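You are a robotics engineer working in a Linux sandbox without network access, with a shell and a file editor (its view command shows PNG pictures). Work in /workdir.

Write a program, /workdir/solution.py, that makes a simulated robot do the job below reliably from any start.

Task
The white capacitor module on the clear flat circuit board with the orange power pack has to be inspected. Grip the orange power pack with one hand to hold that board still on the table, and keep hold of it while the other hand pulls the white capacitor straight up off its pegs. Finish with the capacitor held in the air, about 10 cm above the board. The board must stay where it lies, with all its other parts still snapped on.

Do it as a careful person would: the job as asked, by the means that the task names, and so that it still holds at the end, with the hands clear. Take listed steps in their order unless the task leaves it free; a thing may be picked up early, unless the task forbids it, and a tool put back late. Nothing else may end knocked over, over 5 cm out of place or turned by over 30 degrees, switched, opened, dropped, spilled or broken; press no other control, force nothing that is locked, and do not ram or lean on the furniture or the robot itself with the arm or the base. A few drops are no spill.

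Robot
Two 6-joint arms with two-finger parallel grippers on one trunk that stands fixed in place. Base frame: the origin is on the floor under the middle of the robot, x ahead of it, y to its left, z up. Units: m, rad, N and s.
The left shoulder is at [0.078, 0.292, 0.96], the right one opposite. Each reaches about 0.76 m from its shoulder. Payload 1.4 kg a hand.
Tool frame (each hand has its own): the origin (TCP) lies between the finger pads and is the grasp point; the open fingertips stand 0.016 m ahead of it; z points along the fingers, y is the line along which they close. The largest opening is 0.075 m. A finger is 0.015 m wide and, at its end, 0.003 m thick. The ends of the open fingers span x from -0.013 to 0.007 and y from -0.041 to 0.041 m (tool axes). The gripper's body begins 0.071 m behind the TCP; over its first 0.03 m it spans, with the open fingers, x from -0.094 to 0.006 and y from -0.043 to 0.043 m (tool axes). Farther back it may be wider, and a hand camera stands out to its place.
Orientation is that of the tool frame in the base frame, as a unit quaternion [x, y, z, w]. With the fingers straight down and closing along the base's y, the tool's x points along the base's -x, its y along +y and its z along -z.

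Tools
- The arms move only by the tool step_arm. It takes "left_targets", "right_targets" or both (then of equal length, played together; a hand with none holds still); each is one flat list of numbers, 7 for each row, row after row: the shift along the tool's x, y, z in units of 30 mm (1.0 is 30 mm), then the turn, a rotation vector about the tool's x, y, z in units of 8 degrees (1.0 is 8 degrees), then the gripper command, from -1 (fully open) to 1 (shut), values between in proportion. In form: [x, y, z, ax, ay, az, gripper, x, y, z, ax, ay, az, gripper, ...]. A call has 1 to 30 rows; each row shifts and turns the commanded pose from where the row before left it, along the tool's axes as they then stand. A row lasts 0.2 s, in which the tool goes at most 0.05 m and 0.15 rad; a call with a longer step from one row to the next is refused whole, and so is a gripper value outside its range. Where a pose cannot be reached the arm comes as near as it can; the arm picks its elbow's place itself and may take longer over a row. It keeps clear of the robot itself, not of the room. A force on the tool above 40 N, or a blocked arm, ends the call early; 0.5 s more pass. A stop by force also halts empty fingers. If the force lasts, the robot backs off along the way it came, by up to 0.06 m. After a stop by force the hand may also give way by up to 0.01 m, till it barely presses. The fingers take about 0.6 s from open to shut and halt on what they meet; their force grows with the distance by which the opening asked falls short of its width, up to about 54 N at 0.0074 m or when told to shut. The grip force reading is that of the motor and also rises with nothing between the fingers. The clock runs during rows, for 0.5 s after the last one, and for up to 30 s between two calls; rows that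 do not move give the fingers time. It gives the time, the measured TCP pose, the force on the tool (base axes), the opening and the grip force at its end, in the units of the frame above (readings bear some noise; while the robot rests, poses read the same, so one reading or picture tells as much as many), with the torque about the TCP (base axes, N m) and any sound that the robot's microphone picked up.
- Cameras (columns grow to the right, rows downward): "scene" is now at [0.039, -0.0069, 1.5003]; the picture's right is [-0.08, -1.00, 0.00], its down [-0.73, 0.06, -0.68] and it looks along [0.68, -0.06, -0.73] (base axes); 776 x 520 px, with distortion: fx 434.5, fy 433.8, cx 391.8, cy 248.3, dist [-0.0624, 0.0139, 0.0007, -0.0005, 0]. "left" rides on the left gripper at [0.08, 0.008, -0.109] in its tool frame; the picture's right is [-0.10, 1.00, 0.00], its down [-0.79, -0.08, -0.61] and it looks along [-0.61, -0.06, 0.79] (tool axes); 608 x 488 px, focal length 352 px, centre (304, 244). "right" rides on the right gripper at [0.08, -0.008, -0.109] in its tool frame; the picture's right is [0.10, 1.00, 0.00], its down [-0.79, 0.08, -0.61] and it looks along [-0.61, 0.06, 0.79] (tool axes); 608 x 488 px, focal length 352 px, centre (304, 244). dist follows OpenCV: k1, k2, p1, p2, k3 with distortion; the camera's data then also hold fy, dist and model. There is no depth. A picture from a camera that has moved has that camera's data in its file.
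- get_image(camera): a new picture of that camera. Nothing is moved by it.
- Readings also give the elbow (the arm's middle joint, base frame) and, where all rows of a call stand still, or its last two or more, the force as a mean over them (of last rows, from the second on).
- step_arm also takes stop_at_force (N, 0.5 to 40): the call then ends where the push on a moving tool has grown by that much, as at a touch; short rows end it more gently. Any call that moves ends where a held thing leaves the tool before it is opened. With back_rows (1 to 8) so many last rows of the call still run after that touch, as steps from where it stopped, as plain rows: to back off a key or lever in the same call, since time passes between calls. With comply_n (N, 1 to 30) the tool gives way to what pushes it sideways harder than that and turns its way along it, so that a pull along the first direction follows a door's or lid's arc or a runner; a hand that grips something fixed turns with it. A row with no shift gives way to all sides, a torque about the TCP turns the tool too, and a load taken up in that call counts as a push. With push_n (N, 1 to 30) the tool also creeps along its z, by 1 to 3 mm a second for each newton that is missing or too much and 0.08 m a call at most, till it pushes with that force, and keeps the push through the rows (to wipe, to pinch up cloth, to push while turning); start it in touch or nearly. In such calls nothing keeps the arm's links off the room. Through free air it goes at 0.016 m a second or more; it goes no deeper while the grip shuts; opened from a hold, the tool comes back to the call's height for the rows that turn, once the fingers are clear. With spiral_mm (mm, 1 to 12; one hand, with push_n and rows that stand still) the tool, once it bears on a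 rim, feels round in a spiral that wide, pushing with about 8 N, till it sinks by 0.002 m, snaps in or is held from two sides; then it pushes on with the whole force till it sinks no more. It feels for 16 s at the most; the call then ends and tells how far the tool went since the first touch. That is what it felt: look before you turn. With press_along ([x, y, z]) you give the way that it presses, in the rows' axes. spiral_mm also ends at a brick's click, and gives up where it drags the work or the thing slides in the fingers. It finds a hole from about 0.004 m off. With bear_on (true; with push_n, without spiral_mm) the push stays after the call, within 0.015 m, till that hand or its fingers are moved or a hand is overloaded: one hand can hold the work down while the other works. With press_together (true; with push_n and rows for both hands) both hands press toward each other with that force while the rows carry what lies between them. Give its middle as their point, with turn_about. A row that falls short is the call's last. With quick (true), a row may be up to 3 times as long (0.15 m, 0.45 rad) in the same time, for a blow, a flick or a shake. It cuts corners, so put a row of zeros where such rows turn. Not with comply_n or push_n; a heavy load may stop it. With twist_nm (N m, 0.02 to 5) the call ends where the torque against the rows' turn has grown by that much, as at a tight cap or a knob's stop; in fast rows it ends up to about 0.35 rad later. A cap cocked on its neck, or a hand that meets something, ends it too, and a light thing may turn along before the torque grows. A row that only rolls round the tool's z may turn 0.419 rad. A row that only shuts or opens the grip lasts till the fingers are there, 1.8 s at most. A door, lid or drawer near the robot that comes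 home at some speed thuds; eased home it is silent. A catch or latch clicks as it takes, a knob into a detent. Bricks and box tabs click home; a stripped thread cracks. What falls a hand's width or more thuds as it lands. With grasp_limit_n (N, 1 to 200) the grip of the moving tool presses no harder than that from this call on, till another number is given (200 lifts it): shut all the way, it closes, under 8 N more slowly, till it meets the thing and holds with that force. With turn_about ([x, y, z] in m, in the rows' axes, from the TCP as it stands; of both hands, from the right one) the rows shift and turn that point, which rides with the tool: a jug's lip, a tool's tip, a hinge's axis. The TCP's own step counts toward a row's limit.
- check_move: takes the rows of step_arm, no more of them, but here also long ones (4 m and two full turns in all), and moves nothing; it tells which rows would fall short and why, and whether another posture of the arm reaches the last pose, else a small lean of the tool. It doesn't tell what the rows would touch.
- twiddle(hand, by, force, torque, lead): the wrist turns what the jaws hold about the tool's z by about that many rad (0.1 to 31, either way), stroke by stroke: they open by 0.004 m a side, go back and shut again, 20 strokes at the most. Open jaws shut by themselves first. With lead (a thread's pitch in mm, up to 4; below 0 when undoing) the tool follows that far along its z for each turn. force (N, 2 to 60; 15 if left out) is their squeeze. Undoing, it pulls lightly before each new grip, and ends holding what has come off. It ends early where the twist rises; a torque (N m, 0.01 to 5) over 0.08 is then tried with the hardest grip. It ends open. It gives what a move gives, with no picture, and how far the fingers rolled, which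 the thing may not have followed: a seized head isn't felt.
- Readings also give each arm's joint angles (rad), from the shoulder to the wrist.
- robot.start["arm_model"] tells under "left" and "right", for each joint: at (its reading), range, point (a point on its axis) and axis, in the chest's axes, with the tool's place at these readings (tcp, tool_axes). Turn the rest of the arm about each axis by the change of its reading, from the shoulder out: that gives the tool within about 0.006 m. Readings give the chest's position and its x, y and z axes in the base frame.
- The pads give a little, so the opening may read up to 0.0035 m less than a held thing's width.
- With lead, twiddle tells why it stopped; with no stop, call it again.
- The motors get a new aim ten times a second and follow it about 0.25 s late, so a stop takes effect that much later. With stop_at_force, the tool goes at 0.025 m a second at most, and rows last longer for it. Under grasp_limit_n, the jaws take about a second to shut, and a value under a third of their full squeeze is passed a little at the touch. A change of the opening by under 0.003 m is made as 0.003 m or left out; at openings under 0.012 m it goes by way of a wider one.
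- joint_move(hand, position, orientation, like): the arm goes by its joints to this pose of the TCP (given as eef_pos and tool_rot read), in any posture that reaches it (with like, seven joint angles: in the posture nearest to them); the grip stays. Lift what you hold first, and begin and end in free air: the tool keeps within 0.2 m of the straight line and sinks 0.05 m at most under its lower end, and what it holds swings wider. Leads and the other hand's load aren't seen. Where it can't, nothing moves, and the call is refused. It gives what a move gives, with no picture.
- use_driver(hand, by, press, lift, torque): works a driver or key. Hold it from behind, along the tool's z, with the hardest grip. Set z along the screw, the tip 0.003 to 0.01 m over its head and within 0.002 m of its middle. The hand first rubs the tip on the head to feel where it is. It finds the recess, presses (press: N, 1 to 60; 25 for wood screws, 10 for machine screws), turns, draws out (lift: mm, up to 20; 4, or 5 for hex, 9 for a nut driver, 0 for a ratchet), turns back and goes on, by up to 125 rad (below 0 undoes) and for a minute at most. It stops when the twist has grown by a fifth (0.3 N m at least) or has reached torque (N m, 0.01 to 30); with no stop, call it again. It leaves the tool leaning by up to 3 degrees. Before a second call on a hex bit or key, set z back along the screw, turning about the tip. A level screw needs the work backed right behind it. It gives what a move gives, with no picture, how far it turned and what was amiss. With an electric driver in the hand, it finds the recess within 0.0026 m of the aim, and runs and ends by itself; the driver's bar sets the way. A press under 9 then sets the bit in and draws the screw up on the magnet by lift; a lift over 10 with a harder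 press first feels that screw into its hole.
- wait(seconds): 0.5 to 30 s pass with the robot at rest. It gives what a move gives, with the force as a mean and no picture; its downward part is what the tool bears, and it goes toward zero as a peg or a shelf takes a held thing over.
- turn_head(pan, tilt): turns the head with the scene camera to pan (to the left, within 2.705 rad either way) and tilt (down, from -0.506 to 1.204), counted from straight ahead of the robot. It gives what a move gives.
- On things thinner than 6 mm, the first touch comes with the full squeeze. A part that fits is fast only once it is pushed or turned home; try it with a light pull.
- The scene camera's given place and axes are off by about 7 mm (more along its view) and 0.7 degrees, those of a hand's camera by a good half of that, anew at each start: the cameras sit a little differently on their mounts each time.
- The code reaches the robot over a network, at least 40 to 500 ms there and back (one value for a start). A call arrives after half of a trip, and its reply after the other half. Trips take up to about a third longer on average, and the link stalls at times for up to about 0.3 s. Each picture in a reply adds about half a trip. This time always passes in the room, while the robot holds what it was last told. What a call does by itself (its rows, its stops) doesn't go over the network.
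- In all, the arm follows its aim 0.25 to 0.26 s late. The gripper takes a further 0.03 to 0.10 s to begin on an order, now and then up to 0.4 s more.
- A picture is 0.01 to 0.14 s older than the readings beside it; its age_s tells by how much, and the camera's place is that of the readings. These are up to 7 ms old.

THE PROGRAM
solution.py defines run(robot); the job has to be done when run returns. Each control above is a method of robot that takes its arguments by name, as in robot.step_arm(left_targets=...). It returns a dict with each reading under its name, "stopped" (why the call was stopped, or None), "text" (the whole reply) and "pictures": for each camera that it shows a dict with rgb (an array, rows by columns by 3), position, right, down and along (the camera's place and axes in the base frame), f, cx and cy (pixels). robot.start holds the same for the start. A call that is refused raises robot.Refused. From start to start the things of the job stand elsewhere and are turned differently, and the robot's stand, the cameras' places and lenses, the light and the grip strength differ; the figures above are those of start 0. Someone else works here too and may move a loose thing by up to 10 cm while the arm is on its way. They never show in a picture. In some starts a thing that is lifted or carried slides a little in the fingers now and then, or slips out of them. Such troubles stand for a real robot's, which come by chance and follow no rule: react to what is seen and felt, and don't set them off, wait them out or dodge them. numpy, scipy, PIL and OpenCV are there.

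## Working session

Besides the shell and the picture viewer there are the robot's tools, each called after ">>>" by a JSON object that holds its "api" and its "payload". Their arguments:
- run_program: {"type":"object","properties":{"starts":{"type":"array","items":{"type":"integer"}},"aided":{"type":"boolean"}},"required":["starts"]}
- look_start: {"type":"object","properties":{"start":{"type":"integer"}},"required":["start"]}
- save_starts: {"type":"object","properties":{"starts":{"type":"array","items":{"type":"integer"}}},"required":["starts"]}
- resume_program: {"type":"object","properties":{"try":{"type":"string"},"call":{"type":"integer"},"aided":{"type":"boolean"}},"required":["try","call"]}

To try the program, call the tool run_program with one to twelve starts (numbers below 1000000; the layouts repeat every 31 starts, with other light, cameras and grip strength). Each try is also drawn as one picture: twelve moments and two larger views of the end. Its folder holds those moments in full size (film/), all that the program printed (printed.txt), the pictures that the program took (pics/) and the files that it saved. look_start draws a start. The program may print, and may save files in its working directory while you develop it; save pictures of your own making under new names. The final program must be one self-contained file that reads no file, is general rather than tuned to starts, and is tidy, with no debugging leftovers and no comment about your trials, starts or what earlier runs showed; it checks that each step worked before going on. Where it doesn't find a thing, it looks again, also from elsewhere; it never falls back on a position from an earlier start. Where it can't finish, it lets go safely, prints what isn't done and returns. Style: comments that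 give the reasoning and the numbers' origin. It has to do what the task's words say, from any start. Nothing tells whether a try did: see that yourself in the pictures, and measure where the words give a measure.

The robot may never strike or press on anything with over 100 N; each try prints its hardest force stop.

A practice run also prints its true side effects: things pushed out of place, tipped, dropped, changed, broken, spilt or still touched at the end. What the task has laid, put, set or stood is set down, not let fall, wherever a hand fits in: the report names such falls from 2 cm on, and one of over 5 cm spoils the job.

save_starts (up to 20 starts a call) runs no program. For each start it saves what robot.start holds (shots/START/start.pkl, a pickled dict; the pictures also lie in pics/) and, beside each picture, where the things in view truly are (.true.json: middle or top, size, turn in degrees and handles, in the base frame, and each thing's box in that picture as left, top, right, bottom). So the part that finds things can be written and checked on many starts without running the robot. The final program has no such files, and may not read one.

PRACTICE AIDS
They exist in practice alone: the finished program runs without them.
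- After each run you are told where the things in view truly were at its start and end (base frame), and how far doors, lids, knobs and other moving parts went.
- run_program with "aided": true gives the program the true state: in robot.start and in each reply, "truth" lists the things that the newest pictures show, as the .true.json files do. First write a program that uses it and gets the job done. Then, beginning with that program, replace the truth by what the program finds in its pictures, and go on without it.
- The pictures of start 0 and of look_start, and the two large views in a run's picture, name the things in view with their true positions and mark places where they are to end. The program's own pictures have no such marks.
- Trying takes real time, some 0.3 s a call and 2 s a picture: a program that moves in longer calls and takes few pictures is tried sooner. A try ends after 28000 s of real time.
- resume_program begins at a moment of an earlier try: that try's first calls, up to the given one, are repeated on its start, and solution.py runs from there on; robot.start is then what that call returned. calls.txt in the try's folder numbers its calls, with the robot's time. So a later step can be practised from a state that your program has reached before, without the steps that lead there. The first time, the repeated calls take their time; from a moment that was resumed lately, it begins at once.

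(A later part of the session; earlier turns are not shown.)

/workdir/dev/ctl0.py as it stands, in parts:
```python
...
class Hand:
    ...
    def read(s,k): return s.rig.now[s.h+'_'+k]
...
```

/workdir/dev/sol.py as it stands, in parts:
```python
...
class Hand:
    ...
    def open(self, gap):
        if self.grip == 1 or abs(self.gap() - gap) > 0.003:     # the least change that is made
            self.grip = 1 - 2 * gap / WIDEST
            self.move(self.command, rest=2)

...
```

```bash
cd /workdir && wc dev/sol.py && sed -n 1,420p dev/sol.py
```

```text
 1008  6119 48176 dev/sol.py
"""Hold a circuit board by its power pack and pull the capacitor module off it.

The board is found by matching a drawing of it to the pictures: first in the head camera, then in
each hand's own camera. The arms' readings are some millimetres and degrees off, so each hand
steers by its own view of the board and uses its readings only for the short steps between looks.

Places on the board are (u, v, w) in metres: u and v along its rows of pegs from its middle, with
the capacitor towards +v and the power pack towards -u and -v, and w up from the table.
"""
import re

import cv2
import numpy as np
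from scipy.optimize import least_squares, minimize
from scipy.spatial.transform import Rotation


class GiveUp(Exception):
    """The job cannot be finished; the message says why."""


def turn(vector):
    """Rotation matrix of a rotation vector."""
    return cv2.Rodrigues(np.asarray(vector, float))[0]


def turn_vector(matrix):
    return Rotation.from_matrix(matrix).as_rotvec()


def yawed(angle):
    return turn([0, 0, angle])


def tool_axes(lean, roll):
    """Tool axes in the board's frame: fingers down and closing along v.

    The wrist leans towards -u by `lean` degrees, and the +v finger is the lower by `roll` degrees.
    """
    return turn([-np.radians(roll), 0, 0]) @ turn([0, np.pi - np.radians(lean), 0])


# ---------------------------------------------------------------------------------------------
# What the board looks like. Sizes and colours are measured off pictures of the kit.

PITCH = 0.028                       # from peg to peg
SURFACE = 0.005                     # the board's top above the table
THICK = 0.0065                      # of a part; parts lie on the board (layer 1) or on others (2)
FOOT = {1: SURFACE, 2: 0.012}
PURPLE, ORANGE, GOLD = (95, 40, 88), (200, 120, 55), (215, 170, 100)
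WHITE, STEEL, GREY = (205, 203, 195), (185, 185, 185), (135, 135, 142)
SAGE, SLATE, BLACK = (125, 135, 130), (50, 56, 56), (30, 28, 28)

# Colour, layer, first and last stud (in pitches), lower layer first so that the upper covers it.
CAPACITOR = (WHITE, 1, (-1, 3.5), (1, 3.5))
OTHER_PARTS = [
    (SLATE, 1, (-1, -0.5), (-1, 1.5)), (SLATE, 1, (2, -0.5), (2, 1.5)),
    (SLATE, 1, (1, -3.5), (1, -1.5)), (SLATE, 1, (2, -3.5), (2, -1.5)),
    (ORANGE, 1, (0, -4.5), (2, -4.5)),
    (PURPLE, 1, (1, 2.5), (2, 2.5)), (PURPLE, 1, (0, 0.5), (1, 0.5)),
    (PURPLE, 1, (-2, -1.5), (0, -1.5)), (PURPLE, 1, (-2, -2.5), (-1, -2.5)),
    (PURPLE, 2, (1, 0.5), (1, 2.5)), (PURPLE, 2, (-1, -1.5), (-1, -0.5)),
    (PURPLE, 2, (2, -1.5), (2, -0.5)), (PURPLE, 2, (1, -3.5), (1, -2.5)),
    (PURPLE, 2, (2, -4.5), (2, -3.5)), (SAGE, 2, (-2, -4.5), (0, -4.5)),
]


def raised(outline, w):
    return np.c_[outline, np.full(len(outline), w)]


def box(u0, u1, v0, v1):
    return np.array([[u0, v0], [u1, v0], [u1, v1], [u0, v1]])


def disc(middle, radius, corners=12):
    angles = np.arange(corners) * 2 * np.pi / corners
    return middle + radius * np.c_[np.cos(angles), np.sin(angles)]


def axes_along(a, b):
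    d = np.subtract(b, a) / np.linalg.norm(np.subtract(b, a))
    return np.array([d, [-d[1], d[0]]])


def bar(a, b, half, cut):
    """Outline of a strip that reaches `half` beyond the line from a to b, with cut corners."""
    flat = half - cut
    end = np.array([[flat, -half], [half, -flat], [half, flat], [flat, half]]) @ axes_along(a, b)
    return np.vstack([b + end, a - end])


class Drawing:
    """Coloured faces in painting order, and the marks (studs, stripes) that are matched."""

    def __init__(self, parts):
        self.faces, self.marks = [], []
        top = SURFACE + THICK
        # The power pack: an L-shaped plate under the other parts, a tapered housing, a black plug.
        self.face(bar((-0.083, -0.126), (-0.056, -0.126), 0.0098, 0.004), top, ORANGE)
        self.face(bar((-0.056, -0.126), (-0.056, -0.098), 0.0098, 0.004), top, ORANGE)
        self.stud(np.array([-3, -4.5]) * PITCH, top)
        self.stud(np.array([-2, -3.5]) * PITCH, top)
        for part in parts:
            self.part(*part)
        self.solid(box(-0.092, -0.064, -0.1165, -0.0615), top,
                   box(-0.0895, -0.0675, -0.110, -0.065), 0.026, ORANGE, ORANGE)
        plug = np.array([-0.080, -0.077])
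        self.solid(disc(plug, 0.0038), 0.027, disc(plug, 0.003), 0.054, BLACK, BLACK)
        self.marks = np.array(self.marks)
        self.corners = np.vstack([corners for corners, _ in self.faces])
        self.breaks = np.cumsum([len(corners) for corners, _ in self.faces])[:-1]

    def face(self, outline, w, colour):
        self.faces.append((raised(outline, w), colour))

    def solid(self, foot, foot_w, top, top_w, side_colour, top_colour):
        low, high = raised(foot, foot_w), raised(top, top_w)
        for i in range(len(low)):
            self.faces.append((np.array([low[i - 1], low[i], high[i], high[i - 1]]), side_colour))
        self.faces.append((high, top_colour))

    def stud(self, middle, w):
        self.face(disc(middle, 0.0046), w + 0.0003, STEEL)
        self.solid(disc(middle, 0.002, 6), w, disc(middle, 0.002, 6), w + 0.003, STEEL, STEEL)
        self.marks.append([*middle, w])

    def part(self, colour, layer, first, last):
        a, b = np.array(first) * PITCH, np.array(last) * PITCH
        axes, w = axes_along(a, b), FOOT[layer] + THICK
        if colour == PURPLE:        # a link: a stud on every peg and three gold stripes between
            outline = bar(a, b, 0.0067, 0.0035)
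            self.solid(outline, FOOT[layer], outline, w, PURPLE, PURPLE)
            studs = np.linspace(a, b, round(np.linalg.norm(b - a) / PITCH) + 1)
            for middle in (studs[1:] + studs[:-1]) / 2:
                self.marks.append([*middle, w])
                for x in (-0.0028, 0, 0.0028):
                    self.face(middle + box(x - 0.0006, x + 0.0006, -0.0042, 0.0042) @ axes, w, GOLD)
        else:                       # a module: a pale rim, a line across near each end stud
            outline = bar(a, b, 0.011, 0.006)
            self.solid(outline, FOOT[layer], outline, w, GREY, WHITE)
            self.face(bar(a, b, 0.0098, 0.0053), w, colour)
            studs = [a, b]
            for x in (-0.0202, 0.0202):
                self.face((a + b) / 2 + box(x - 0.0004, x + 0.0004, -0.0075, 0.0075) @ axes, w,
                          BLACK if colour in (WHITE, ORANGE) else WHITE)
        for middle in studs:
            self.stud(middle, w)

    def room(self, point):
        """How far a place on the board is from the nearest part; below 0 on one."""
        return min(-cv2.pointPolygonTest(np.float32(corners[:, :2]), tuple(point[:2]), True)
                   for corners, _ in self.faces)

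    def render(self, R, t, camera):
        """The picture that the camera would take; R, t take the board's frame to the camera's."""
        height, width = camera["rgb"].shape[:2]
        image = np.full((2 * height, 2 * width, 3), GREY, np.uint8)     # double size: smooth edges
        pixels = np.clip(project(self.corners, R, t, camera) * 2 + 0.5, -8000, 8000)
        polygons = np.split(np.round(pixels * 16).astype(np.int32), self.breaks)
        for polygon, (_, colour) in zip(polygons, self.faces):
            if cv2.contourArea(polygon, True) < 0:                      # it faces the camera
                cv2.fillPoly(image, [polygon], colour, shift=4)
        return cv2.resize(image, (width, height), interpolation=cv2.INTER_AREA)


WHOLE_BOARD = Drawing([CAPACITOR] + OTHER_PARTS)
BARE_BOARD = Drawing(OTHER_PARTS)


# ---------------------------------------------------------------------------------------------
# Finding the board in a picture

def project(points, R, t, camera):
    seen = points @ R.T + t
    return seen[:, :2] / np.maximum(seen[:, 2:], 1e-3) * camera["f"] + [camera["cx"], camera["cy"]]


def undistorted(camera):
    if "dist" not in camera:
        return camera
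    f, cx, cy = camera["f"], camera["cx"], camera["cy"]
    lens = np.array([[f, 0, cx], [0, camera["fy"], cy], [0, 0, 1]])
    ideal = np.array([[f, 0, cx], [0, f, cy], [0, 0, 1]])
    rgb = cv2.undistort(camera["rgb"], lens, np.array(camera["dist"]), None, ideal)
    return dict(camera, rgb=rgb)


def features(rgb):
    """Two colour ratios and the brightness, as logarithms, which light and cast only shift."""
    log = np.log(cv2.GaussianBlur(rgb.astype(np.float32), (0, 0), 0.8) + 12)
    return np.dstack([log[..., 0] - log[..., 1], log[..., 2] - log[..., 1], 0.35 * log.mean(2)])


def peak_offset(before, peak, after):
    """Where a parabola through three samples has its top."""
    return (before - after) / (2 * (before - 2 * peak + after) - 1e-9)


def match_marks(drawing, seen, R, t, camera, reach):
    """Seek each mark within `reach` pixels of where it is drawn.

    Returns rows of (u, v, w, column, row, likeness), and how many marks lie in the picture.
    """
    drawn = features(drawing.render(R, t, camera))
    height, width = seen.shape[:2]
    radius = 0.009 if reach < 8 else 0.016      # studs are all alike: a wide search needs context
    found, in_view = [], 0
    for mark, pixel in zip(drawing.marks, project(drawing.marks, R, t, camera)):
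        depth = (R @ mark + t)[2]
        r = int(np.clip(camera["f"] * radius / max(depth, 1e-3), 6, 36))
        x, y = np.round(pixel).astype(int)
        if depth < 0.03 or not (r <= x < width - r and r <= y < height - r):
            continue
        in_view += 1
        x0, y0 = max(x - r - reach, 0), max(y - r - reach, 0)
        likeness = cv2.matchTemplate(seen[y0:y + r + reach + 1, x0:x + r + reach + 1],
                                     drawn[y - r:y + r + 1, x - r:x + r + 1], cv2.TM_CCOEFF_NORMED)
        _, best, _, (i, j) = cv2.minMaxLoc(likeness)
        if best > 0.5 and 0 < i < likeness.shape[1] - 1 and 0 < j < likeness.shape[0] - 1:
            shift = [x0 + i + r - x + peak_offset(*likeness[j, i - 1:i + 2]),
                     y0 + j + r - y + peak_offset(*likeness[j - 1:j + 2, i])]
            found.append([*mark, *(pixel + shift), best])
    return np.array(found).reshape(-1, 6), in_view


def fit_board(drawing, camera, R, t, tilt_doubt):
    """Improve a guess of the board's pose in the camera's frame.

    `tilt_doubt` (rad) tells how far the guessed tilt may be off. Returns how many marks agree with
    the pose, their share of those in view, and the pose.
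    """
    seen, guess = features(camera["rgb"]), R
    doubt = np.array([tilt_doubt, tilt_doubt, 0.1])
    pose = np.r_[0, 0, 0, t]
    # A first guess may be about half a pitch off; farther than that the next stud would match.
    first = int(np.clip(camera["f"] * 0.6 * PITCH / np.linalg.norm(t), 6, 30))
    for reach in (first, first // 2 + 1, min(first, 6), 3, 3):
        found, in_view = match_marks(drawing, seen, R, t, camera, reach)
        if len(found) < 5:
            return 0, 0.0, R, t

        def misfit(x, scale):
            off = project(found[:, :3], guess @ turn(x[:3]), x[3:], camera) - found[:, 3:5]
            return np.r_[(off * found[:, 5:] ** 2).ravel(), x[:3] / doubt * scale]

        for scale in (max(reach / 3, 0.6), max(reach / 12, 0.4)):   # wrong matches fade out
            pose = least_squares(misfit, pose, args=(scale,), loss="cauchy", f_scale=scale,
                                 x_scale=[1, 1, 1, 0.2, 0.2, 0.2]).x
        R, t = guess @ turn(pose[:3]), pose[3:]
    off = np.linalg.norm(project(found[:, :3], R, t, camera) - found[:, 3:5], axis=1)
    depths = (found[:, :3] @ R.T + t)[:, 2]
    # The drawing is good to 0.6 mm, and a match to about a pixel.
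    agreeing = int((off < np.maximum(1.2, 0.0006 * camera["f"] / depths)).sum())
    if R[:, 2] @ guess[:, 2] < np.cos(0.2):     # twice the tilt that the readings can be off by
        return 0, 0.0, R, t
    return agreeing, agreeing / in_view, R, t


CELL = 0.004                        # grid of the plan view: a link is 3 cells wide


def contrast(plan, valid):
    """A plan view's detail of the parts' size, without the table's shade and glare."""
    weight = np.dstack([valid.astype(np.float32)] * 3)

    def smooth(cells):
        return (cv2.GaussianBlur(plan * weight, (0, 0), cells)
                / (cv2.GaussianBlur(weight, (0, 0), cells) + 1e-3))

    return (smooth(0.9) - smooth(6)) * weight * np.float32([1, 1, 0.5])     # colour counts most


def plan_templates(size=80):
    """The board from straight above, every 6 degrees round; 80 cells cover all of its parts."""
    far = 10.0
    camera = {"rgb": np.zeros((2 * size, 2 * size)), "f": 2 * far / CELL,
              "cx": size - 0.5, "cy": size - 0.5}
    templates = []
    for yaw in np.radians(np.arange(0, 360, 6)):
        image = WHOLE_BOARD.render(np.diag([1, -1, -1]) @ yawed(yaw), [0, 0, far], camera)
        plan = cv2.resize(features(image), (size, size), interpolation=cv2.INTER_AREA)
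        plan = contrast(plan, np.ones((size, size)))
        templates.append((yaw, plan / np.linalg.norm(plan)))
    return templates


TEMPLATES = plan_templates()


def likely_places(camera, axes, position, table_heights, count=3):
    """The likeliest (origin, yaw) of the board in all that the arms can reach of the table."""
    seen = features(camera["rgb"])
    height, width = seen.shape[:2]
    xs, ys = 0.1 + np.arange(500) * CELL / 2, 0.7 - np.arange(700) * CELL / 2
    places = []
    for z in table_heights:
        grid = raised(np.stack(np.meshgrid(xs, ys), -1).reshape(-1, 2), z + FOOT[2])
        pixels = project(grid, axes.T, -axes.T @ position, camera)
        pixels = pixels.reshape(len(ys), len(xs), 2).astype(np.float32)
        valid = ((pixels > 0) & (pixels < [width - 1, height - 1])).all(2)
        plan = cv2.remap(seen, pixels, None, cv2.INTER_LINEAR, borderMode=cv2.BORDER_REPLICATE)
        plan = cv2.resize(plan, None, fx=0.5, fy=0.5, interpolation=cv2.INTER_AREA)
        plan = contrast(plan, valid[::2, ::2])
        # Even out the contrast, or the black and white arms would outweigh the board.
        plan /= np.sqrt(cv2.GaussianBlur((plan ** 2).sum(2), (0, 0), 8) + 0.03 ** 2)[..., None]
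        scores = np.array([cv2.matchTemplate(plan, t, cv2.TM_CCORR) for _, t in TEMPLATES])
        half = len(TEMPLATES[0][1]) // 2
        for _ in range(count):
            k, row, column = np.unravel_index(scores.argmax(), scores.shape)
            origin = np.array([xs[2 * (column + half)], ys[2 * (row + half)], z])
            places.append((scores[k, row, column], origin, TEMPLATES[k][0]))
            scores[:, max(row - 4, 0):row + 5, max(column - 4, 0):column + 5] = 0
    return [place[1:] for place in sorted(places, key=lambda place: -place[0])[:count]]


def locate_board(drawing, camera, axes, position, table_heights, tilt_doubt, guess=None):
    """The board's pose (R, t) in the frame of a camera with these axes and this place, or None.

    A guess (origin, yaw) is tried first; unless most marks bear it out, the table is searched.
    """
    def fit(origin, yaw):
        count, share, R, t = fit_board(drawing, camera, axes.T @ yawed(yaw),
                                       axes.T @ (origin - position), tilt_doubt)
        strayed = np.linalg.norm(position + axes @ t - origin) > 0.07
        return (0, 0.0, R, t) if strayed else (count, share, R, t)

    fits = [fit(*guess)] if guess else []
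    if not fits or fits[0][1] < 0.55:
        fits += [fit(*place) for place in likely_places(camera, axes, position, table_heights)]
    count, share, R, t = max(fits, key=lambda fit: fit[0])
    # Chance, or another board of the kit, makes a handful of marks agree; fingers and glare hide
    # up to half of the true ones.
    return (R, t) if count >= 9 and share >= 0.25 else None


def heading(R):
    """The yaw of a nearly level frame."""
    return np.arctan2(R[1, 0] - R[0, 1], R[0, 0] + R[1, 1])


# ---------------------------------------------------------------------------------------------
# Finding the capacitor after it has slipped out of the fingers

def lie_axes(lie):
    """The axes of a capacitor that lies so.

    A lie is the middle of its top (u, v, w), its swing about w, and its tilts about its own length
    and its own width.
    """
    return yawed(lie[3]) @ turn([lie[4], lie[5], 0])


class Lookalike:
    """The print on the capacitor as a camera saw it on its pegs, to know it again elsewhere.

    A view is (camera, R, t), with R, t taking the board's frame to the camera's.
    """
    SIZE = np.array([45, 15])       # in cells of 1 mm: up to the studs, whose shine comes and goes
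    BORDER = 6                      # cells that the blur spoils

    def __init__(self, view, lie):
        self.pattern = self.detail(view, lie, self.SIZE)

    def detail(self, view, lie, size):
        """The fine lines in a rectangle that lies so."""
        camera, R, t = view
        xs, ys = ((np.arange(cells) - (cells - 1) / 2) * 0.001 for cells in size + 2 * self.BORDER)
        grid = raised(np.stack(np.meshgrid(xs, ys), -1).reshape(-1, 2), 0)
        grid = lie[:3] + grid @ lie_axes(lie).T
        pixels = project(grid, R, t, camera).reshape(len(ys), len(xs), 2).astype(np.float32)
        grey = cv2.GaussianBlur(cv2.cvtColor(camera["rgb"], cv2.COLOR_RGB2GRAY), (0, 0), 0.6)
        plan = cv2.remap(np.log(grey + np.float32(12)), pixels, None, cv2.INTER_LINEAR,
                         borderMode=cv2.BORDER_REPLICATE)
        fine = cv2.GaussianBlur(plan, (0, 0), 0.6) - cv2.GaussianBlur(plan, (0, 0), 2)
        # Clipped to the print's own contrast, or the dark parts' edges would outweigh it.
        return np.clip(fine, -0.06, 0.06)[self.BORDER:-self.BORDER, self.BORDER:-self.BORDER]

    def best_near(self, view, lie, reach):
        """The best likeness within `reach` cells of a lie, and the lie that has it."""
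        plan = self.detail(view, lie, self.SIZE + 2 * reach)
        likeness = cv2.matchTemplate(plan, self.pattern, cv2.TM_CCOEFF_NORMED)
        _, best, _, cell = cv2.minMaxLoc(likeness)
        shift = lie_axes(lie) @ np.r_[np.subtract(cell, reach) * 0.001, 0]
        return best, lie + np.r_[shift, 0, 0, 0]

    def refine(self, view, lie):
        def unlikeness(x):
            # One picture hardly tells a lower place from a tilt, so the usual height is preferred.
            return 0.01 * ((x[2] - FOOT[2]) / 0.005) ** 2 - self.best_near(view, x, 0)[0]

        simplex = lie + np.vstack([np.diag([0.001, 0.001, 0.003, 0.05, 0.3, 0.2]), np.zeros(6)])
        fit = minimize(unlikeness, lie, method="Nelder-Mead",
                       options={"initial_simplex": simplex, "maxfev": 600})
        return -fit.fun, fit.x

    def find(self, view, near):
        """How the capacitor lies, if within 13 cm of a place; else None."""
        # The pattern is so small that one height serves from the table up to the top of a part.
        rough = [self.best_near(view, np.r_[near[:2], FOOT[2], swing, 0, 0], 130)
                 for swing in np.radians(np.arange(0, 360, 4))]
        rough.sort(key=lambda match: -match[0])
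        fine = [self.refine(view, lie) for _, lie in rough[:8]]
        likeness, lie = max(fine, key=lambda match: match[0])
        return lie if likeness > 0.65 else None     # the print scores about 0.9, all else under 0.5


# ---------------------------------------------------------------------------------------------
# The arms

# The corner of the fingertips on the camera's side, in the tool's frame. It is their lowest point
# when the hand leans, and it is this point that is steered.
TIP = np.array([0.0055, 0, 0.016])
WIDEST = 0.075
# How far the tool's tilt is in doubt (rad): as read, and shortly after a look has corrected it.
FIRST_TILT, LATER_TILT = 0.1, 0.01


def camera_place(grey, camera, axes, nominal, gap):
    """Where a hand's camera truly sits on its tool, told by the open fingertips; or None.
```

```bash
cd /workdir && sed -n 420,800p dev/sol.py
```

```text
    """Where a hand's camera truly sits on its tool, told by the open fingertips; or None.

    The mount is off by up to 2 cm along the view, far more than the grips allow.
    """
    zoom, corners = 4, []

    def pixel(point, place):
        return project((point - place)[None], axes.T, 0, camera)[0]

    for side in (-1, 1):
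        x0, y0 = (pixel(TIP + [0, side * gap / 2, 0], nominal) - [45, 35]).astype(int)
        window = cv2.GaussianBlur(grey, (0, 0), 0.7)[y0:y0 + 100, x0:x0 + 90]
        window = cv2.resize(window, None, fx=zoom, fy=zoom, interpolation=cv2.INTER_LINEAR)
        dark, light = np.percentile(window[-30 * zoom:], 15), np.median(window[10 * zoom:45 * zoom])
        if light < 1.8 * dark + 10:
            return None
        brush = cv2.getStructuringElement(cv2.MORPH_ELLIPSE, (3 * zoom + 1, 3 * zoom + 1))
        mask = cv2.morphologyEx(np.uint8(window < (dark + light) / 2), cv2.MORPH_OPEN, brush)
        labels = cv2.connectedComponents(mask)[1]
        # The finger is the dark shape that comes in from below.
        finger = labels == np.bincount(labels[-1], minlength=2)[1:].argmax() + 1
        top = finger.any(1).argmax()
        if top == 0 or top + 13 * zoom > len(finger):
            return None
        rows = [np.flatnonzero(row) for row in finger[top + 8 * zoom:top + 13 * zoom]]
        if not 13 < np.mean([len(row) for row in rows]) / zoom < 20:    # merged with a dark part
            return None
        inner = np.mean([row[-1] + 1 if side < 0 else row[0] for row in rows])
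        corners.append((side, x0 + inner / zoom - 0.5, y0 + top / zoom - 0.5))

    def misfit(place):
        # The top of the shape is the tip's corner; its inner edge, 10 pixels lower, is the tip's
        # end 5 mm farther along.
        return np.ravel([(pixel(TIP + [0, side * (gap / 2 + 0.001), 0], place)[1] - row,
                          pixel(TIP + [-0.005, side * gap / 2, 0], place)[0] - column)
                         for side, column, row in corners])

    fit = least_squares(misfit, nominal, x_scale=1e-3)
    return fit.x if np.abs(fit.fun).max() < 2 else None


class Kinematics:
    """An arm's joints, to tell how easily it reaches a pose."""
    ELBOW, STRAIGHTEST = 2, 0.25    # the robot straightens its elbow no further than this (rad)
    # Room wanted before each joint's end (rad). Most for the elbow: near full stretch the soft arm
    # sags and jumps by centimetres.
    ROOM = np.array([0.4, 0.4, 0.55, 0.4, 0.4, 0.4])

    def __init__(self, start, side):
        model = start["arm_model"][side]
        moving = [i for i, (low, high) in enumerate(model["range"]) if high > low]
        chest, origin = np.array(start["chest axes"]).T, np.array(start["chest position"])
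        self.rest = np.array(model["at"])[moving]
        self.low, self.high = np.array(model["range"])[moving].T
        self.low[self.ELBOW] = self.STRAIGHTEST
        self.points = np.array(model["point"])[moving] @ chest.T + origin
        self.axes = np.array(model["axis"])[moving] @ chest.T
        self.tcp, self.tool = chest @ model["tcp"] + origin, chest @ np.array(model["tool_axes"]).T

    def pose(self, angles):
        p, R = self.tcp, self.tool
        for point, axis, angle in list(zip(self.points, self.axes, angles - self.rest))[::-1]:
            M = turn(axis * angle)
            p, R = M @ (p - point) + point, M @ R
        return p, R

    def ease(self, p, R):
        """The share of the wanted room that the joints have at this pose.

        For a pose out of reach it is negative, and tells the metres that are missing.
        """
        def misfit(angles):
            q, S = self.pose(angles)
            return np.r_[q - p, 0.2 * turn_vector(S @ R.T)]

        first = np.clip(self.rest, self.low + 0.01, self.high - 0.01)
        fit = least_squares(misfit, first, bounds=(self.low, self.high), xtol=1e-5)
        miss = np.linalg.norm(fit.fun)
        room = np.minimum(fit.x - self.low, self.high - fit.x)
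        return -miss if miss > 0.001 else (room / self.ROOM).min()


class Link:
    """The robot and its latest readings."""

    def __init__(self, robot):
        self.robot, self.now = robot, robot.start
        self.unsnapped = 0          # parts heard coming off their snaps, less those going back on

    def call(self, name, **arguments):
        try:
            reply = getattr(self.robot, name)(**arguments)
        except self.robot.Refused as refusal:
            raise GiveUp(f"the robot refused {name}: {refusal}") from refusal
        for line in reply["text"].splitlines():
            if line.startswith("heard"):
                self.unsnapped += line.count("pop") - line.count("snap")
        if "left_eef_pos" in reply:
            self.now = reply
        return reply

    def picture(self, camera):
        return undistorted(self.call("get_image", camera=camera)["pictures"][camera])

    def move(self, goals, step=0.03, rest=0, **options):
        """Send hands ({hand: pose}) straight to these poses, `step` a row, then rest some rows.

        Returns whether the move ran to its end.
        """
        def targets(paths):
            return {hand.side + "_targets": hand.rows(path) for hand, path in paths.items()}

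        count = min(max(hand.rows_needed(*goal, step) for hand, goal in goals.items()), 30 - rest)
        paths = {hand: hand.path(*goal, count) for hand, goal in goals.items()}
        # Every gentle push rests on knowing the commanded pose, and a row out of reach would leave
        # it unknown. So the move ends before such a row.
        verdict = self.call("check_move", **targets(paths))["text"]
        end = min(map(int, re.findall(r"fall short: row (\d+)", verdict)), default=count + 1)
        rest = max(rest, 1) if end == 1 else rest
        paths = {hand: path[:end] + [path[end - 1]] * rest for hand, path in paths.items()}
        reply = self.call("step_arm", **targets(paths), **options)
        stopped = reply["stopped"] or "out of reach" in reply["text"]
        for hand, path in paths.items():
            hand.command = hand.pose() if stopped else path[-1]
        return end > count and not stopped


class Hand:
    """One hand, with its own idea of where the board lies in terms of its readings."""

    def __init__(self, link, side, roll=0):
        self.link, self.side = link, side
        self.arm = Kinematics(link.robot.start, side)
        self.home = self.command = self.pose()
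        self.grip = -1.0
        self.origin, self.yaw = None, None      # the board's
        self.view = None                        # the last picture, with the board's pose in it
        self.sag = np.eye(3)                    # turns the tool's axes as read into the true ones
        self.lean, self.roll = None, roll       # degrees, as in tool_axes
        self.swing = 0.0                        # rad about the vertical, from closing along v
        camera = link.now["pictures"].get(side) or link.picture(side)
        p, R = self.pose()
        self.camera_axes = R.T @ np.c_[camera["right"], camera["down"], camera["along"]]
        self.given_place, self.camera_place = R.T @ (camera["position"] - p), None
        self.brightest = camera["rgb"].mean(2).astype(np.float32)

    def pose(self):
        now = self.link.now
        return (np.array(now[self.side + "_eef_pos"]),
                Rotation.from_quat(now[self.side + "_tool_rot"]).as_matrix())

    def gap(self):
        return self.link.now[self.side + "_finger_gap"]

    def holds(self, gaps):
        """Whether the fingers are shut on something of this width."""
        return self.grip == 1 and gaps[0] < self.gap() < gaps[1]

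    def tip(self):
        """Where the fingertips are on the board."""
        p, R = self.pose()
        return yawed(self.yaw).T @ (p - self.origin + self.sag @ R @ TIP)

    def is_at(self, tip, tolerance):
        """Whether the fingertips are within `tolerance` of a place: across, along the grip, up."""
        return bool((np.abs((self.tip() - tip) @ yawed(self.swing)) < tolerance).all())

    def goal(self, tip, lean=None):
        """The readings that put the fingertips at this place on the board."""
        R = yawed(self.yaw + self.swing) @ tool_axes(lean or self.lean, self.roll)
        return self.origin + yawed(self.yaw) @ tip - R @ TIP, self.sag.T @ R

    def plan_lean(self, *tips):
        """Lean the hand as little as lets it reach these places with room in every joint.

        Beyond 40 degrees the camera would come down on the things on the table.
        """
        ease = {}
        for lean in range(14, 41, 2):
            ease[lean] = min(self.arm.ease(*self.goal(tip, lean)) for tip in tips)
            if ease[lean] >= 1:
                break
        self.lean = max(ease, key=ease.get)
        if ease[self.lean] < -0.02:             # more than the board's place can be in doubt
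            raise GiveUp(f"the board lies beyond the {self.side} arm's reach")

    def rows_needed(self, p, R, step):
        p0, R0 = self.command
        angle = np.linalg.norm(turn_vector(R0.T @ R))
        return int(np.ceil(max(np.linalg.norm(p - p0) / step, angle / 0.12, 1)))   # 0.15 allowed

    def path(self, p, R, count):
        """The poses on the straight way from the present command to this pose, ends included."""
        p0, R0 = self.command
        twist = turn_vector(R0.T @ R)
        return [(p0 + k * (p - p0), R0 @ turn(k * twist)) for k in np.linspace(0, 1, count + 1)]

    def rows(self, path):
        """A path as step_arm takes it: steps along the tool's axes, of 30 mm and 8 degrees."""
        rows = []
        for (p, R), (q, S) in zip(path, path[1:]):
            rows += [*(R.T @ (q - p) / 0.03), *(np.degrees(turn_vector(R.T @ S)) / 8), self.grip]
        return [float(number) for number in rows]

    def move(self, goal, **options):
        return self.link.move({self: goal}, **options)

    def shift(self, rise, **options):
        return self.move((self.command[0] + [0, 0, rise], self.command[1]), **options)

    def lag(self):
        """How far the hand stands above its command."""
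        return self.pose()[0][2] - self.command[0][2]

    def relax(self):
        """Take out all but 2 mm of the lag: moving jaws shake the joints loose from their friction."""
        self.shift(self.lag() - np.clip(self.lag(), -0.002, 0.002), step=0.002)

    def bear(self, depth, floor=np.inf):
        """Command the fingertips `depth` below where they are, or below `floor` if that is lower.

        Friction takes up the first 7 mm; each millimetre beyond presses with a third of a newton.
        """
        self.shift(self.lag() + min(floor - self.tip()[2], 0) - depth, step=0.002)

    def rise(self, height, step):
        """Go straight up after having come down.

        Each joint trails its command by its own friction, and the slackest would set off first and
        pull the hand sideways. So the command first goes as far above the hand as it was below.
        """
        (p, R), (commanded, axes) = self.pose(), self.command
        return (self.move((2 * p - commanded, R @ axes.T @ R), step=0.004)
                and self.shift(height, step=step))

    def settle(self, tip, tolerance, step=0.01, tries=6):
        """Bring the fingertips within `tolerance` of a place on the board.

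        Friction holds the joints short of their command, so the command is moved on by what is
        still missing; by less of it in later tries, since a joint that breaks loose overshoots.
        """
        p, R = self.goal(tip)
        for gain in [1, 1] + [0.7] * (tries - 2):
            if self.is_at(tip, tolerance):
                return True
            at, axes = self.pose()
            missing, twist = p - at, turn(gain * turn_vector(R @ axes.T))
            near = np.linalg.norm(missing) < 0.008
            moved = self.move((self.command[0] + gain * missing, twist @ self.command[1]),
                              step=0.002 if near else step, rest=1)
            # Friction and sag account for a lag of about 0.01 m; twice that is an obstacle.
            if not moved or np.linalg.norm(self.command[0] - self.pose()[0]) > 0.022:
                return False
        return self.is_at(tip, tolerance)

    def open(self, gap):
        if self.grip == 1 or abs(self.gap() - gap) > 0.003:     # the least change that is made
            self.grip = 1 - 2 * gap / WIDEST
            self.move(self.command, rest=2)

    def squeeze(self, *forces):
        """Shut with each force in turn. Weak fingers centre the soft arm without shoving."""
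        for force in forces:
            rest, self.grip = (3 if self.grip == 1 else 8), 1.0
            self.move(self.command, rest=rest, grasp_limit_n=force)

    def calibrate(self):
        """Find the camera's true place from the open fingers; False if they don't stand out."""
        camera = self.link.picture(self.side)
        # The fingers stay put in the picture while the background moves, so the brightest value
        # of each pixel so far shows them dark on a clean ground.
        self.brightest = np.maximum(self.brightest, camera["rgb"].mean(2).astype(np.float32))
        self.camera_place = camera_place(self.brightest, camera, self.camera_axes,
                                         self.given_place, self.gap())
        return self.camera_place is not None

    def look(self, drawing=WHOLE_BOARD, tilt_doubt=FIRST_TILT):
        """Take the board's place from a new picture; False if the board isn't in it."""
        camera = self.link.picture(self.side)
        # The arm creeps on after a move, so its readings are taken from the picture's own data.
        read = np.c_[camera["right"], camera["down"], camera["along"]] @ self.camera_axes.T
        p = camera["position"] - read @ self.given_place
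        self.link.now = {**self.link.now, self.side + "_eef_pos": p,
                         self.side + "_tool_rot": Rotation.from_matrix(read).as_quat()}
        read = self.pose()[1]
        true = self.sag @ read
        found = locate_board(drawing, camera, true @ self.camera_axes, p + true @ self.camera_place,
                             [self.origin[2]], tilt_doubt, (self.origin, self.yaw))
        if found is None:
            return False
        R, t = found
        self.view = (camera, R, t)
        tool = R.T @ self.camera_axes.T                     # the tool's axes and place on the board
        tcp = -R.T @ t - tool @ self.camera_place
        # The board lies level, so whatever tilt it seems to have is the arm's error.
        self.yaw = heading(read @ tool.T)
        self.origin = p - yawed(self.yaw) @ tcp
        self.sag = yawed(self.yaw) @ tool @ read.T
        return True


# ---------------------------------------------------------------------------------------------
# The job

# The pack is taken by the end walls of its housing, half way up, and far enough towards +u for
# the leaning fingers to pass behind its lead.
PACK = np.array([-0.075, -0.087, 0.018])
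# These walls slope unequally (24 and 13 degrees), so a level grip would lever the pack off its
# snaps. With the +v finger the lower, the squeeze bears that end down instead.
PACK_ROLL = 8
PACK_OPENING = 0.064                # housing 0.055 long; any wider and a finger meets its stud
PACK_GAP = (0.045, 0.058)           # what the housing reads between the fingers, from top to foot

# The capacitor is taken across its middle, between its two snaps, with the tips on the board.
ON_PEGS = np.array([0, 3.5 * PITCH, SURFACE + THICK, 0, 0, 0])      # as in lie_axes
CAP_OPENING = 0.036                 # module 0.022 wide; the next pegs stand 0.028 from its middle
CAP_WIDTH, CAP_GAP = 0.022, (0.017, 0.026)
LIFT = np.array([0, 0, 0.10])
HOVER = np.array([-0.015, 0, 0.085])    # above the lead's arch (0.065), and a wide view
# Off the board's two ends, which are 0.14 from its middle, and well above all things on the table.
ASIDE = {"right": np.array([-0.12, -0.21, 0.12]), "left": np.array([-0.04, 0.21, 0.12])}


def above(place, height):
    return np.array([place[0], place[1], height])


def capacitor_grip(lie):
    """Where the fingertips' corner goes to take a capacitor that lies so, and the hand's swing.

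    That is 4 mm short of its middle, to centre the pads, and 1.5 mm above its lowest edge.
    """
    swing, tilt = (lie[3] + np.pi / 2) % np.pi - np.pi / 2, lie[4]
    middle = lie[:3] + lie_axes(lie) @ [0, 0, -THICK / 2]
    down = (THICK * np.cos(tilt) + CAP_WIDTH * abs(np.sin(tilt))) / 2
    return middle + yawed(swing) @ [-0.004, 0, 0.0015 - down], swing


def roomy_places(place, swing):
    """Places along a loose capacitor; first the ones near `place` with no part under a finger."""
    fingers = [(x, y, 0) for x in (0, 0.007, 0.014) for y in (-0.02, -0.014, 0.014, 0.02)]

    def room(along):
        points = place + np.add(fingers, [along, 0, 0]) @ yawed(swing).T
        return min(0.004, *map(BARE_BOARD.room, points))        # the steering's error and to spare

    alongs = sorted((0, -0.007, 0.007, -0.014, 0.014, -0.021, 0.021), key=room, reverse=True)
    return [place + yawed(swing) @ [along, 0, 0] for along in alongs]


CAP, _ = capacitor_grip(ON_PEGS)


class Job:
    def __init__(self, robot):
        self.link = Link(robot)
        self.holder, self.puller = Hand(self.link, "right", PACK_ROLL), Hand(self.link, "left")
        self.hands = (self.holder, self.puller)
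        self.lookalike = None
        self.taken_from = CAP

    def find_board(self):
        """Find the board with the head camera; if need be look again, with the arms aside."""
        for view in (None, (0, 0.9), (0.5, 0.9), (-0.5, 0.9), (0, 0.6), (0, 1.15)):
            if view:
                self.link.move({hand: (np.array([0.25, y, hand.home[0][2]]), hand.home[1])
                                for hand, y in ((self.holder, -0.35), (self.puller, 0.35))})
                self.link.call("turn_head", pan=view[0], tilt=view[1])
            camera = self.link.picture("scene")
            axes = np.c_[camera["right"], camera["down"], camera["along"]]
            # Any table that the arms can work on; the fit tells its height by the board's size.
            found = locate_board(WHOLE_BOARD, camera, axes, camera["position"],
                                 np.arange(0.68, 0.93, 0.04), tilt_doubt=0.03)
            if found:
                for hand in self.hands:
                    hand.origin = camera["position"] + axes @ found[1]
                    hand.yaw = heading(axes @ found[0])
                return
        raise GiveUp("the board with the orange power pack is nowhere to be seen")

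    def calibrate(self):
```

```bash
cd /workdir && sed -n 800,1300p dev/sol.py
```

```text
    def calibrate(self):
        """Stop beside the board, where each camera sees its fingertips against the bare table."""
        waiting = self.hands
        for offset in ([0, 0, 0], [0.02, 0.04, 0.02], [0, -0.04, 0.04], [0.02, 0.08, 0],
                       [0, -0.08, 0.06]):
            goals = {}
            for hand in waiting:
                outwards = np.sign(ASIDE[hand.side][1])
                place = ASIDE[hand.side] + np.multiply(offset, [1, outwards, 1])
                hand.plan_lean(place)
                goals[hand] = hand.goal(place)
            self.link.move(goals)
            waiting = [hand for hand in waiting if not hand.calibrate()]
            if not waiting:
                return
        raise GiveUp("a hand's camera does not show its fingertips")

    def hover(self):
        """Bring both hands over their parts, following the board if it has been moved."""
        for _ in range(5):
            self.holder.plan_lean(PACK, PACK + HOVER)
            self.puller.plan_lean(CAP, CAP + LIFT)
            self.link.move({self.holder: self.holder.goal(PACK + HOVER),
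                            self.puller: self.puller.goal(CAP + HOVER)}, rest=2)
            seeing = [hand for hand in self.hands if hand.look()]
            if not seeing:
                self.find_board()
                continue
            for hand in self.hands:
                if hand not in seeing:
                    hand.origin, hand.yaw = seeing[0].origin, seeing[0].yaw
            if len(seeing) == 2 and self.holder.is_at(PACK + HOVER, 0.025):
                self.holder.plan_lean(PACK, above(PACK, 0.055))
                self.puller.plan_lean(CAP, CAP + LIFT)
                return
        raise GiveUp("the hands' cameras get no steady view of the board")

    def descend(self, hand, place, opening, tolerance, looking=True):
        """Lower the open fingers round a part, looking twice on the way."""
        if not hand.move(hand.goal(above(place, 0.055)), step=0.01, rest=2):
            return False
        for height, slack in ((0.055, 0.006), (0.032, 0.003)):
            hand.settle(above(place, height), [2 * slack, slack, 2 * slack], step=0.005, tries=3)
            # Between two looks the readings drift by a few millimetres; more means the board moved.
            before = hand.tip()
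            if looking and not (hand.look(tilt_doubt=LATER_TILT) and hand.is_at(before, 0.01)):
                return False
            if not hand.is_at(above(place, height), 4 * slack):
                return False
            hand.open(opening)
        return hand.settle(place, tolerance, step=0.004, tries=8)

    def back_off(self, hand):
        """Open a little and rise clear of the parts."""
        if hand.grip == 1:
            hand.relax()
            hand.open(min(hand.gap() + 0.008, WIDEST))
        if hand.tip()[2] < 0.04:
            hand.rise(0.03, step=0.005)
        clear = above(hand.tip(), 0.1) + [HOVER[0], 0, 0]
        hand.plan_lean(clear)
        hand.move(hand.goal(clear), step=0.01)

    def hold_pack(self):
        hand, unsnapped = self.holder, self.link.unsnapped
        for _ in range(4):
            self.hover()
            if self.descend(hand, PACK, PACK_OPENING, [0.003, 0.0015, 0.002]):
                hand.relax()
                hand.squeeze(10)
                if hand.holds(PACK_GAP):
                    # 3 N downwards pin the board to the table; a light grip spares the snaps.
                    hand.bear(0.016)
                    hand.squeeze(15)
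            if self.link.unsnapped > unsnapped:
                raise GiveUp("the power pack has come off its snaps, so it cannot hold the board")
            if hand.holds(PACK_GAP) and hand.is_at(PACK, 0.008):
                return
            self.back_off(hand)
        raise GiveUp("the power pack could not be gripped")

    def release_pack(self):
        if self.holder.grip == 1:
            self.back_off(self.holder)

    def reach_seated(self):
        """With the board held, bring the other hand's pads against the capacitor on its pegs."""
        hand = self.puller
        if not self.holder.holds(PACK_GAP):
            self.release_pack()
            self.hold_pack()
        if not hand.look():
            return False
        self.lookalike = self.lookalike or Lookalike(hand.view, ON_PEGS)
        hand.plan_lean(CAP, CAP + LIFT)
        if not self.descend(hand, CAP, CAP_OPENING, [0.003, 0.001, 0.003]):
            return False
        hand.open(CAP_WIDTH)                    # both pads touch before either presses
        return True

    def reach_loose(self, place, swing):
        """Bring the open fingers round a capacitor that has fallen."""
        hand, holder = self.puller, self.holder
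        if place[1] < 0.04:                     # so near the pack that the hands would meet
            self.release_pack()
            holder.plan_lean(ASIDE[holder.side])
            holder.move(holder.goal(ASIDE[holder.side]))
        hand.swing = swing
        hand.plan_lean(place, place + LIFT)
        # Its height is known to 4 mm only, so the fingers stop that much short. The board may be
        # out of sight here; the readings serve, as the fingers draw a loose part to their middle.
        return self.descend(hand, place + [0, 0, 0.004], CAP_OPENING, [0.003, 0.002, 0.003],
                            looking=False)

    def grip_capacitor(self, lie, choice):
        """Shut the free hand on the capacitor; False if that fails."""
        hand = self.puller
        place, swing = capacitor_grip(lie)
        seated = np.linalg.norm(place - CAP) < 0.003 and abs(swing) < 0.05
        place = CAP if seated else roomy_places(place, swing)[choice]
        if not (self.reach_seated() if seated else self.reach_loose(place, swing)):
            return False
        hand.bear(0.0135, place[2])             # the tips go down to what it lies on, with 2 N
        hand.squeeze(6, 20, 200)                # in the end the full grip: the part is thin
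        return (hand.holds(CAP_GAP) and hand.is_at(place, 0.008)
                and (self.holder.holds(PACK_GAP) or not seated))

    def find_capacitor(self):
        """Look for the capacitor from several sides. The camera sees ahead of the fingers."""
        hand = self.puller
        hand.swing = 0.0
        hand.open(WIDEST)
        for offset in ([-0.03, 0, 0], [-0.02, 0.06, 0.03], [-0.08, 0, 0], [-0.04, -0.03, 0.05],
                       [0.03, 0.02, 0.02]):
            place = CAP + HOVER + offset
            hand.plan_lean(place)
            hand.move(hand.goal(place), step=0.02, rest=2)
            lie = self.lookalike.find(hand.view, CAP + offset) if hand.look(BARE_BOARD) else None
            if lie is not None:
                return lie
        raise GiveUp("the capacitor slipped out of the fingers and is nowhere to be seen")

    def lift(self):
        """Pull the capacitor straight up to its height; False if it doesn't come along."""
        hand = self.puller
        self.taken_from = hand.tip()
        hand.rise(0.02, step=0.003)
        # The tips are now 20 mm above the board, unless the board has come up with them.
        if hand.holds(CAP_GAP) and hand.look(BARE_BOARD, LATER_TILT):
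            if hand.tip()[2] < self.taken_from[2] + 0.008:
                hand.shift(-0.04, step=0.003)   # down again by that, and by twice the lag
                return False
        height = SURFACE + LIFT[2]
        for place in (self.taken_from, CAP):    # if picked up elsewhere, it goes back over its pegs
            if not hand.holds(CAP_GAP):
                return False
            hand.settle(above(place, height), [0.006, 0.006, 0.004])
            hand.look(BARE_BOARD, LATER_TILT)
            if hand.swing:
                hand.swing = 0.0
                hand.plan_lean(CAP + LIFT)
        return hand.holds(CAP_GAP) and hand.is_at(above(CAP, height), [0.03, 0.03, 0.012])

    def release_capacitor(self):
        """Set down what the hand holds where it was taken from, and go clear."""
        hand = self.puller
        if hand.holds(CAP_GAP) and hand.tip()[2] > self.taken_from[2] + 0.005:
            hand.settle(self.taken_from + [0, 0, 0.02], 0.003)
            hand.settle(self.taken_from, 0.003, step=0.003, tries=3)
        self.back_off(hand)

    def take_capacitor(self):
        """Pull the capacitor off and hold it up; if it slips out, find it and pick it up again."""
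        lie = ON_PEGS
        for choice in (0, 0, 1, 2, 0, 1, 2, 3):
            if self.grip_capacitor(lie, choice) and self.lift():
                self.release_pack()
                if self.puller.holds(CAP_GAP):
                    return
            self.release_capacitor()
            if self.lookalike:
                lie = self.find_capacitor()
        raise GiveUp("the capacitor could not be gripped and lifted")

    def let_go(self):
        """Leave everything lying and both hands clear of the board."""
        if self.puller.view:
            self.release_capacitor()
        if self.holder.view:
            self.back_off(self.holder)


def run(robot):
    job = Job(robot)
    try:
        job.find_board()
        job.calibrate()
        job.hold_pack()
        job.take_capacitor()
    except GiveUp as reason:
        print(f"Not done: the capacitor is not held up for inspection, because {reason}.")
        try:
            job.let_go()
        except GiveUp as trouble:
            print(f"The hands could not be taken clear: {trouble}.")
    else:
        if job.link.unsnapped > 1:
            print("Not done: another part was heard coming off its snaps, too.")
        print("The capacitor is held 10 cm above the board.")
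```

```bash
cd /workdir && python - <<'E'
s=open('dev/sol.py').read()
old='''"""Take out all but 2 mm of the lag: moving jaws shake the joints loose from their friction."""'''
new='''"""Take out all but 2 mm of the lag, since moving jaws shake the joints loose."""'''
assert old in s
open('dev/sol.py','w').write(s.replace(old,new))
E
awk 'length>100{print FILENAME": "FNR}' dev/sol.py; python -m pyflakes dev/sol.py 2>&1 | head; grep -n -i -E "trial|start [0-9]|run [0-9]|debug|TODO|earlier" dev/sol.py; cp dev/sol.py solution.py; python -c "import ast;ast.parse(open('solution.py').read())"; cat dev/hook.py; ls runs | tail -5
```

```text
python3.13: No module named pyflakes
# ---- development hook ----
import pickle as _pk, traceback as _tb, time as _tm
np.set_printoptions(precision=1, suppress=True, linewidth=220)
_out=open('trace.txt','w'); _print=print
def print(*a):
    _print(*a,file=_out,flush=True)
    if a and isinstance(a[0],str) and a[0].startswith(('Not','The')): _print(*a)
_LOG=[]; _call=Link.call; _move=Link.move; _look=Hand.look; _fit=fit_board; _run=run; _plan=Hand.plan_lean; _fits=[]
def _c(self,name,**k):
    r=_call(self,name,**k); _LOG.append(dict(r,name=name,args=k))
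    if name=='check_move' and 'short' in r['text']: print('   ??',r['text'][:150])
    if name=='step_arm':
        extra=[l for l in r['text'].split('\n') if not any(l.startswith(p) for p in('clock','left_','right_','chest','head','left joints','right joints'))]
        if extra: print('   !!',len(_LOG)-1,extra)
    return r
def _m(self,goals,**k):
    d=_move(self,goals,**k); r=self.now
    for h in goals:
        _LOG[-1]['cmd_'+h.side]=h.command
        print(len(_LOG)-1,h.side[0].upper(),'tip',h.tip()*1e3 if h.origin is not None else '','lag',(h.pose()[0]-h.command[0])*1e3,'rot',_rot(h),'F',np.array(r[h.side+'_force']),'gap',round(h.gap()*1e3,1),r[h.side+'_gripper_force'],'' if d else 'STOP','t',r['clock'])
    if 'truth' in r and _TRUTH: print('      ',[(t['name'][:5],t['centre'],t['yaw'],t['tilt']) for t in sorted(r['truth'],key=lambda t:t['name']) if t['name'] in('circuit board','capacitor module','power pack')])
    return d
_TRUTH=True
def _f(*a,**k):
    r=_fit(*a,**k); _fits.append((r[0],round(r[1],2))); return r
def _l(self,*a,**k):
    _fits.clear(); ok=_look(self,*a,**k)
    _LOG[-1]['state']=dict(origin=self.origin,yaw=self.yaw,sag=self.sag,place=self.camera_place,axes=self.camera_axes,ok=ok)
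    print('  ',len(_LOG)-1,self.side[0].upper(),'look',ok,_fits,'cal',self.camera_place*1e3,'tip',self.tip()*1e3,'o',self.origin*1e3,'yaw',round(np.degrees(self.yaw),1),'sag',np.degrees(turn_vector(self.sag)))
    return ok
def _p(self,*a,**k):
    _plan(self,*a,**k); print('   lean',self.side,self.lean)
Link.call=_c; Link.move=_m; Hand.look=_l; fit_board=_f; Hand.plan_lean=_p
def run(robot):
    _LOG.append(dict(robot.start))
    try: _run(robot)
    finally:
        for r in _LOG:
            if 'pictures' in r: r['pictures']={k:dict(c,rgb=cv2.imencode('.png',c['rgb'])[1]) for k,c in r['pictures'].items()}
        _pk.dump(_LOG,open('log.pkl','wb'))

def _rot(h):
    if h.origin is None or h.lean is None: return ''
    return np.degrees(turn_vector(yawed(h.yaw+h.swing).T@h.sag@h.pose()[1]@tool_axes(h.lean,h.roll).T))
048_start76
049_start32
049_start34
049_start35
049_start36
```

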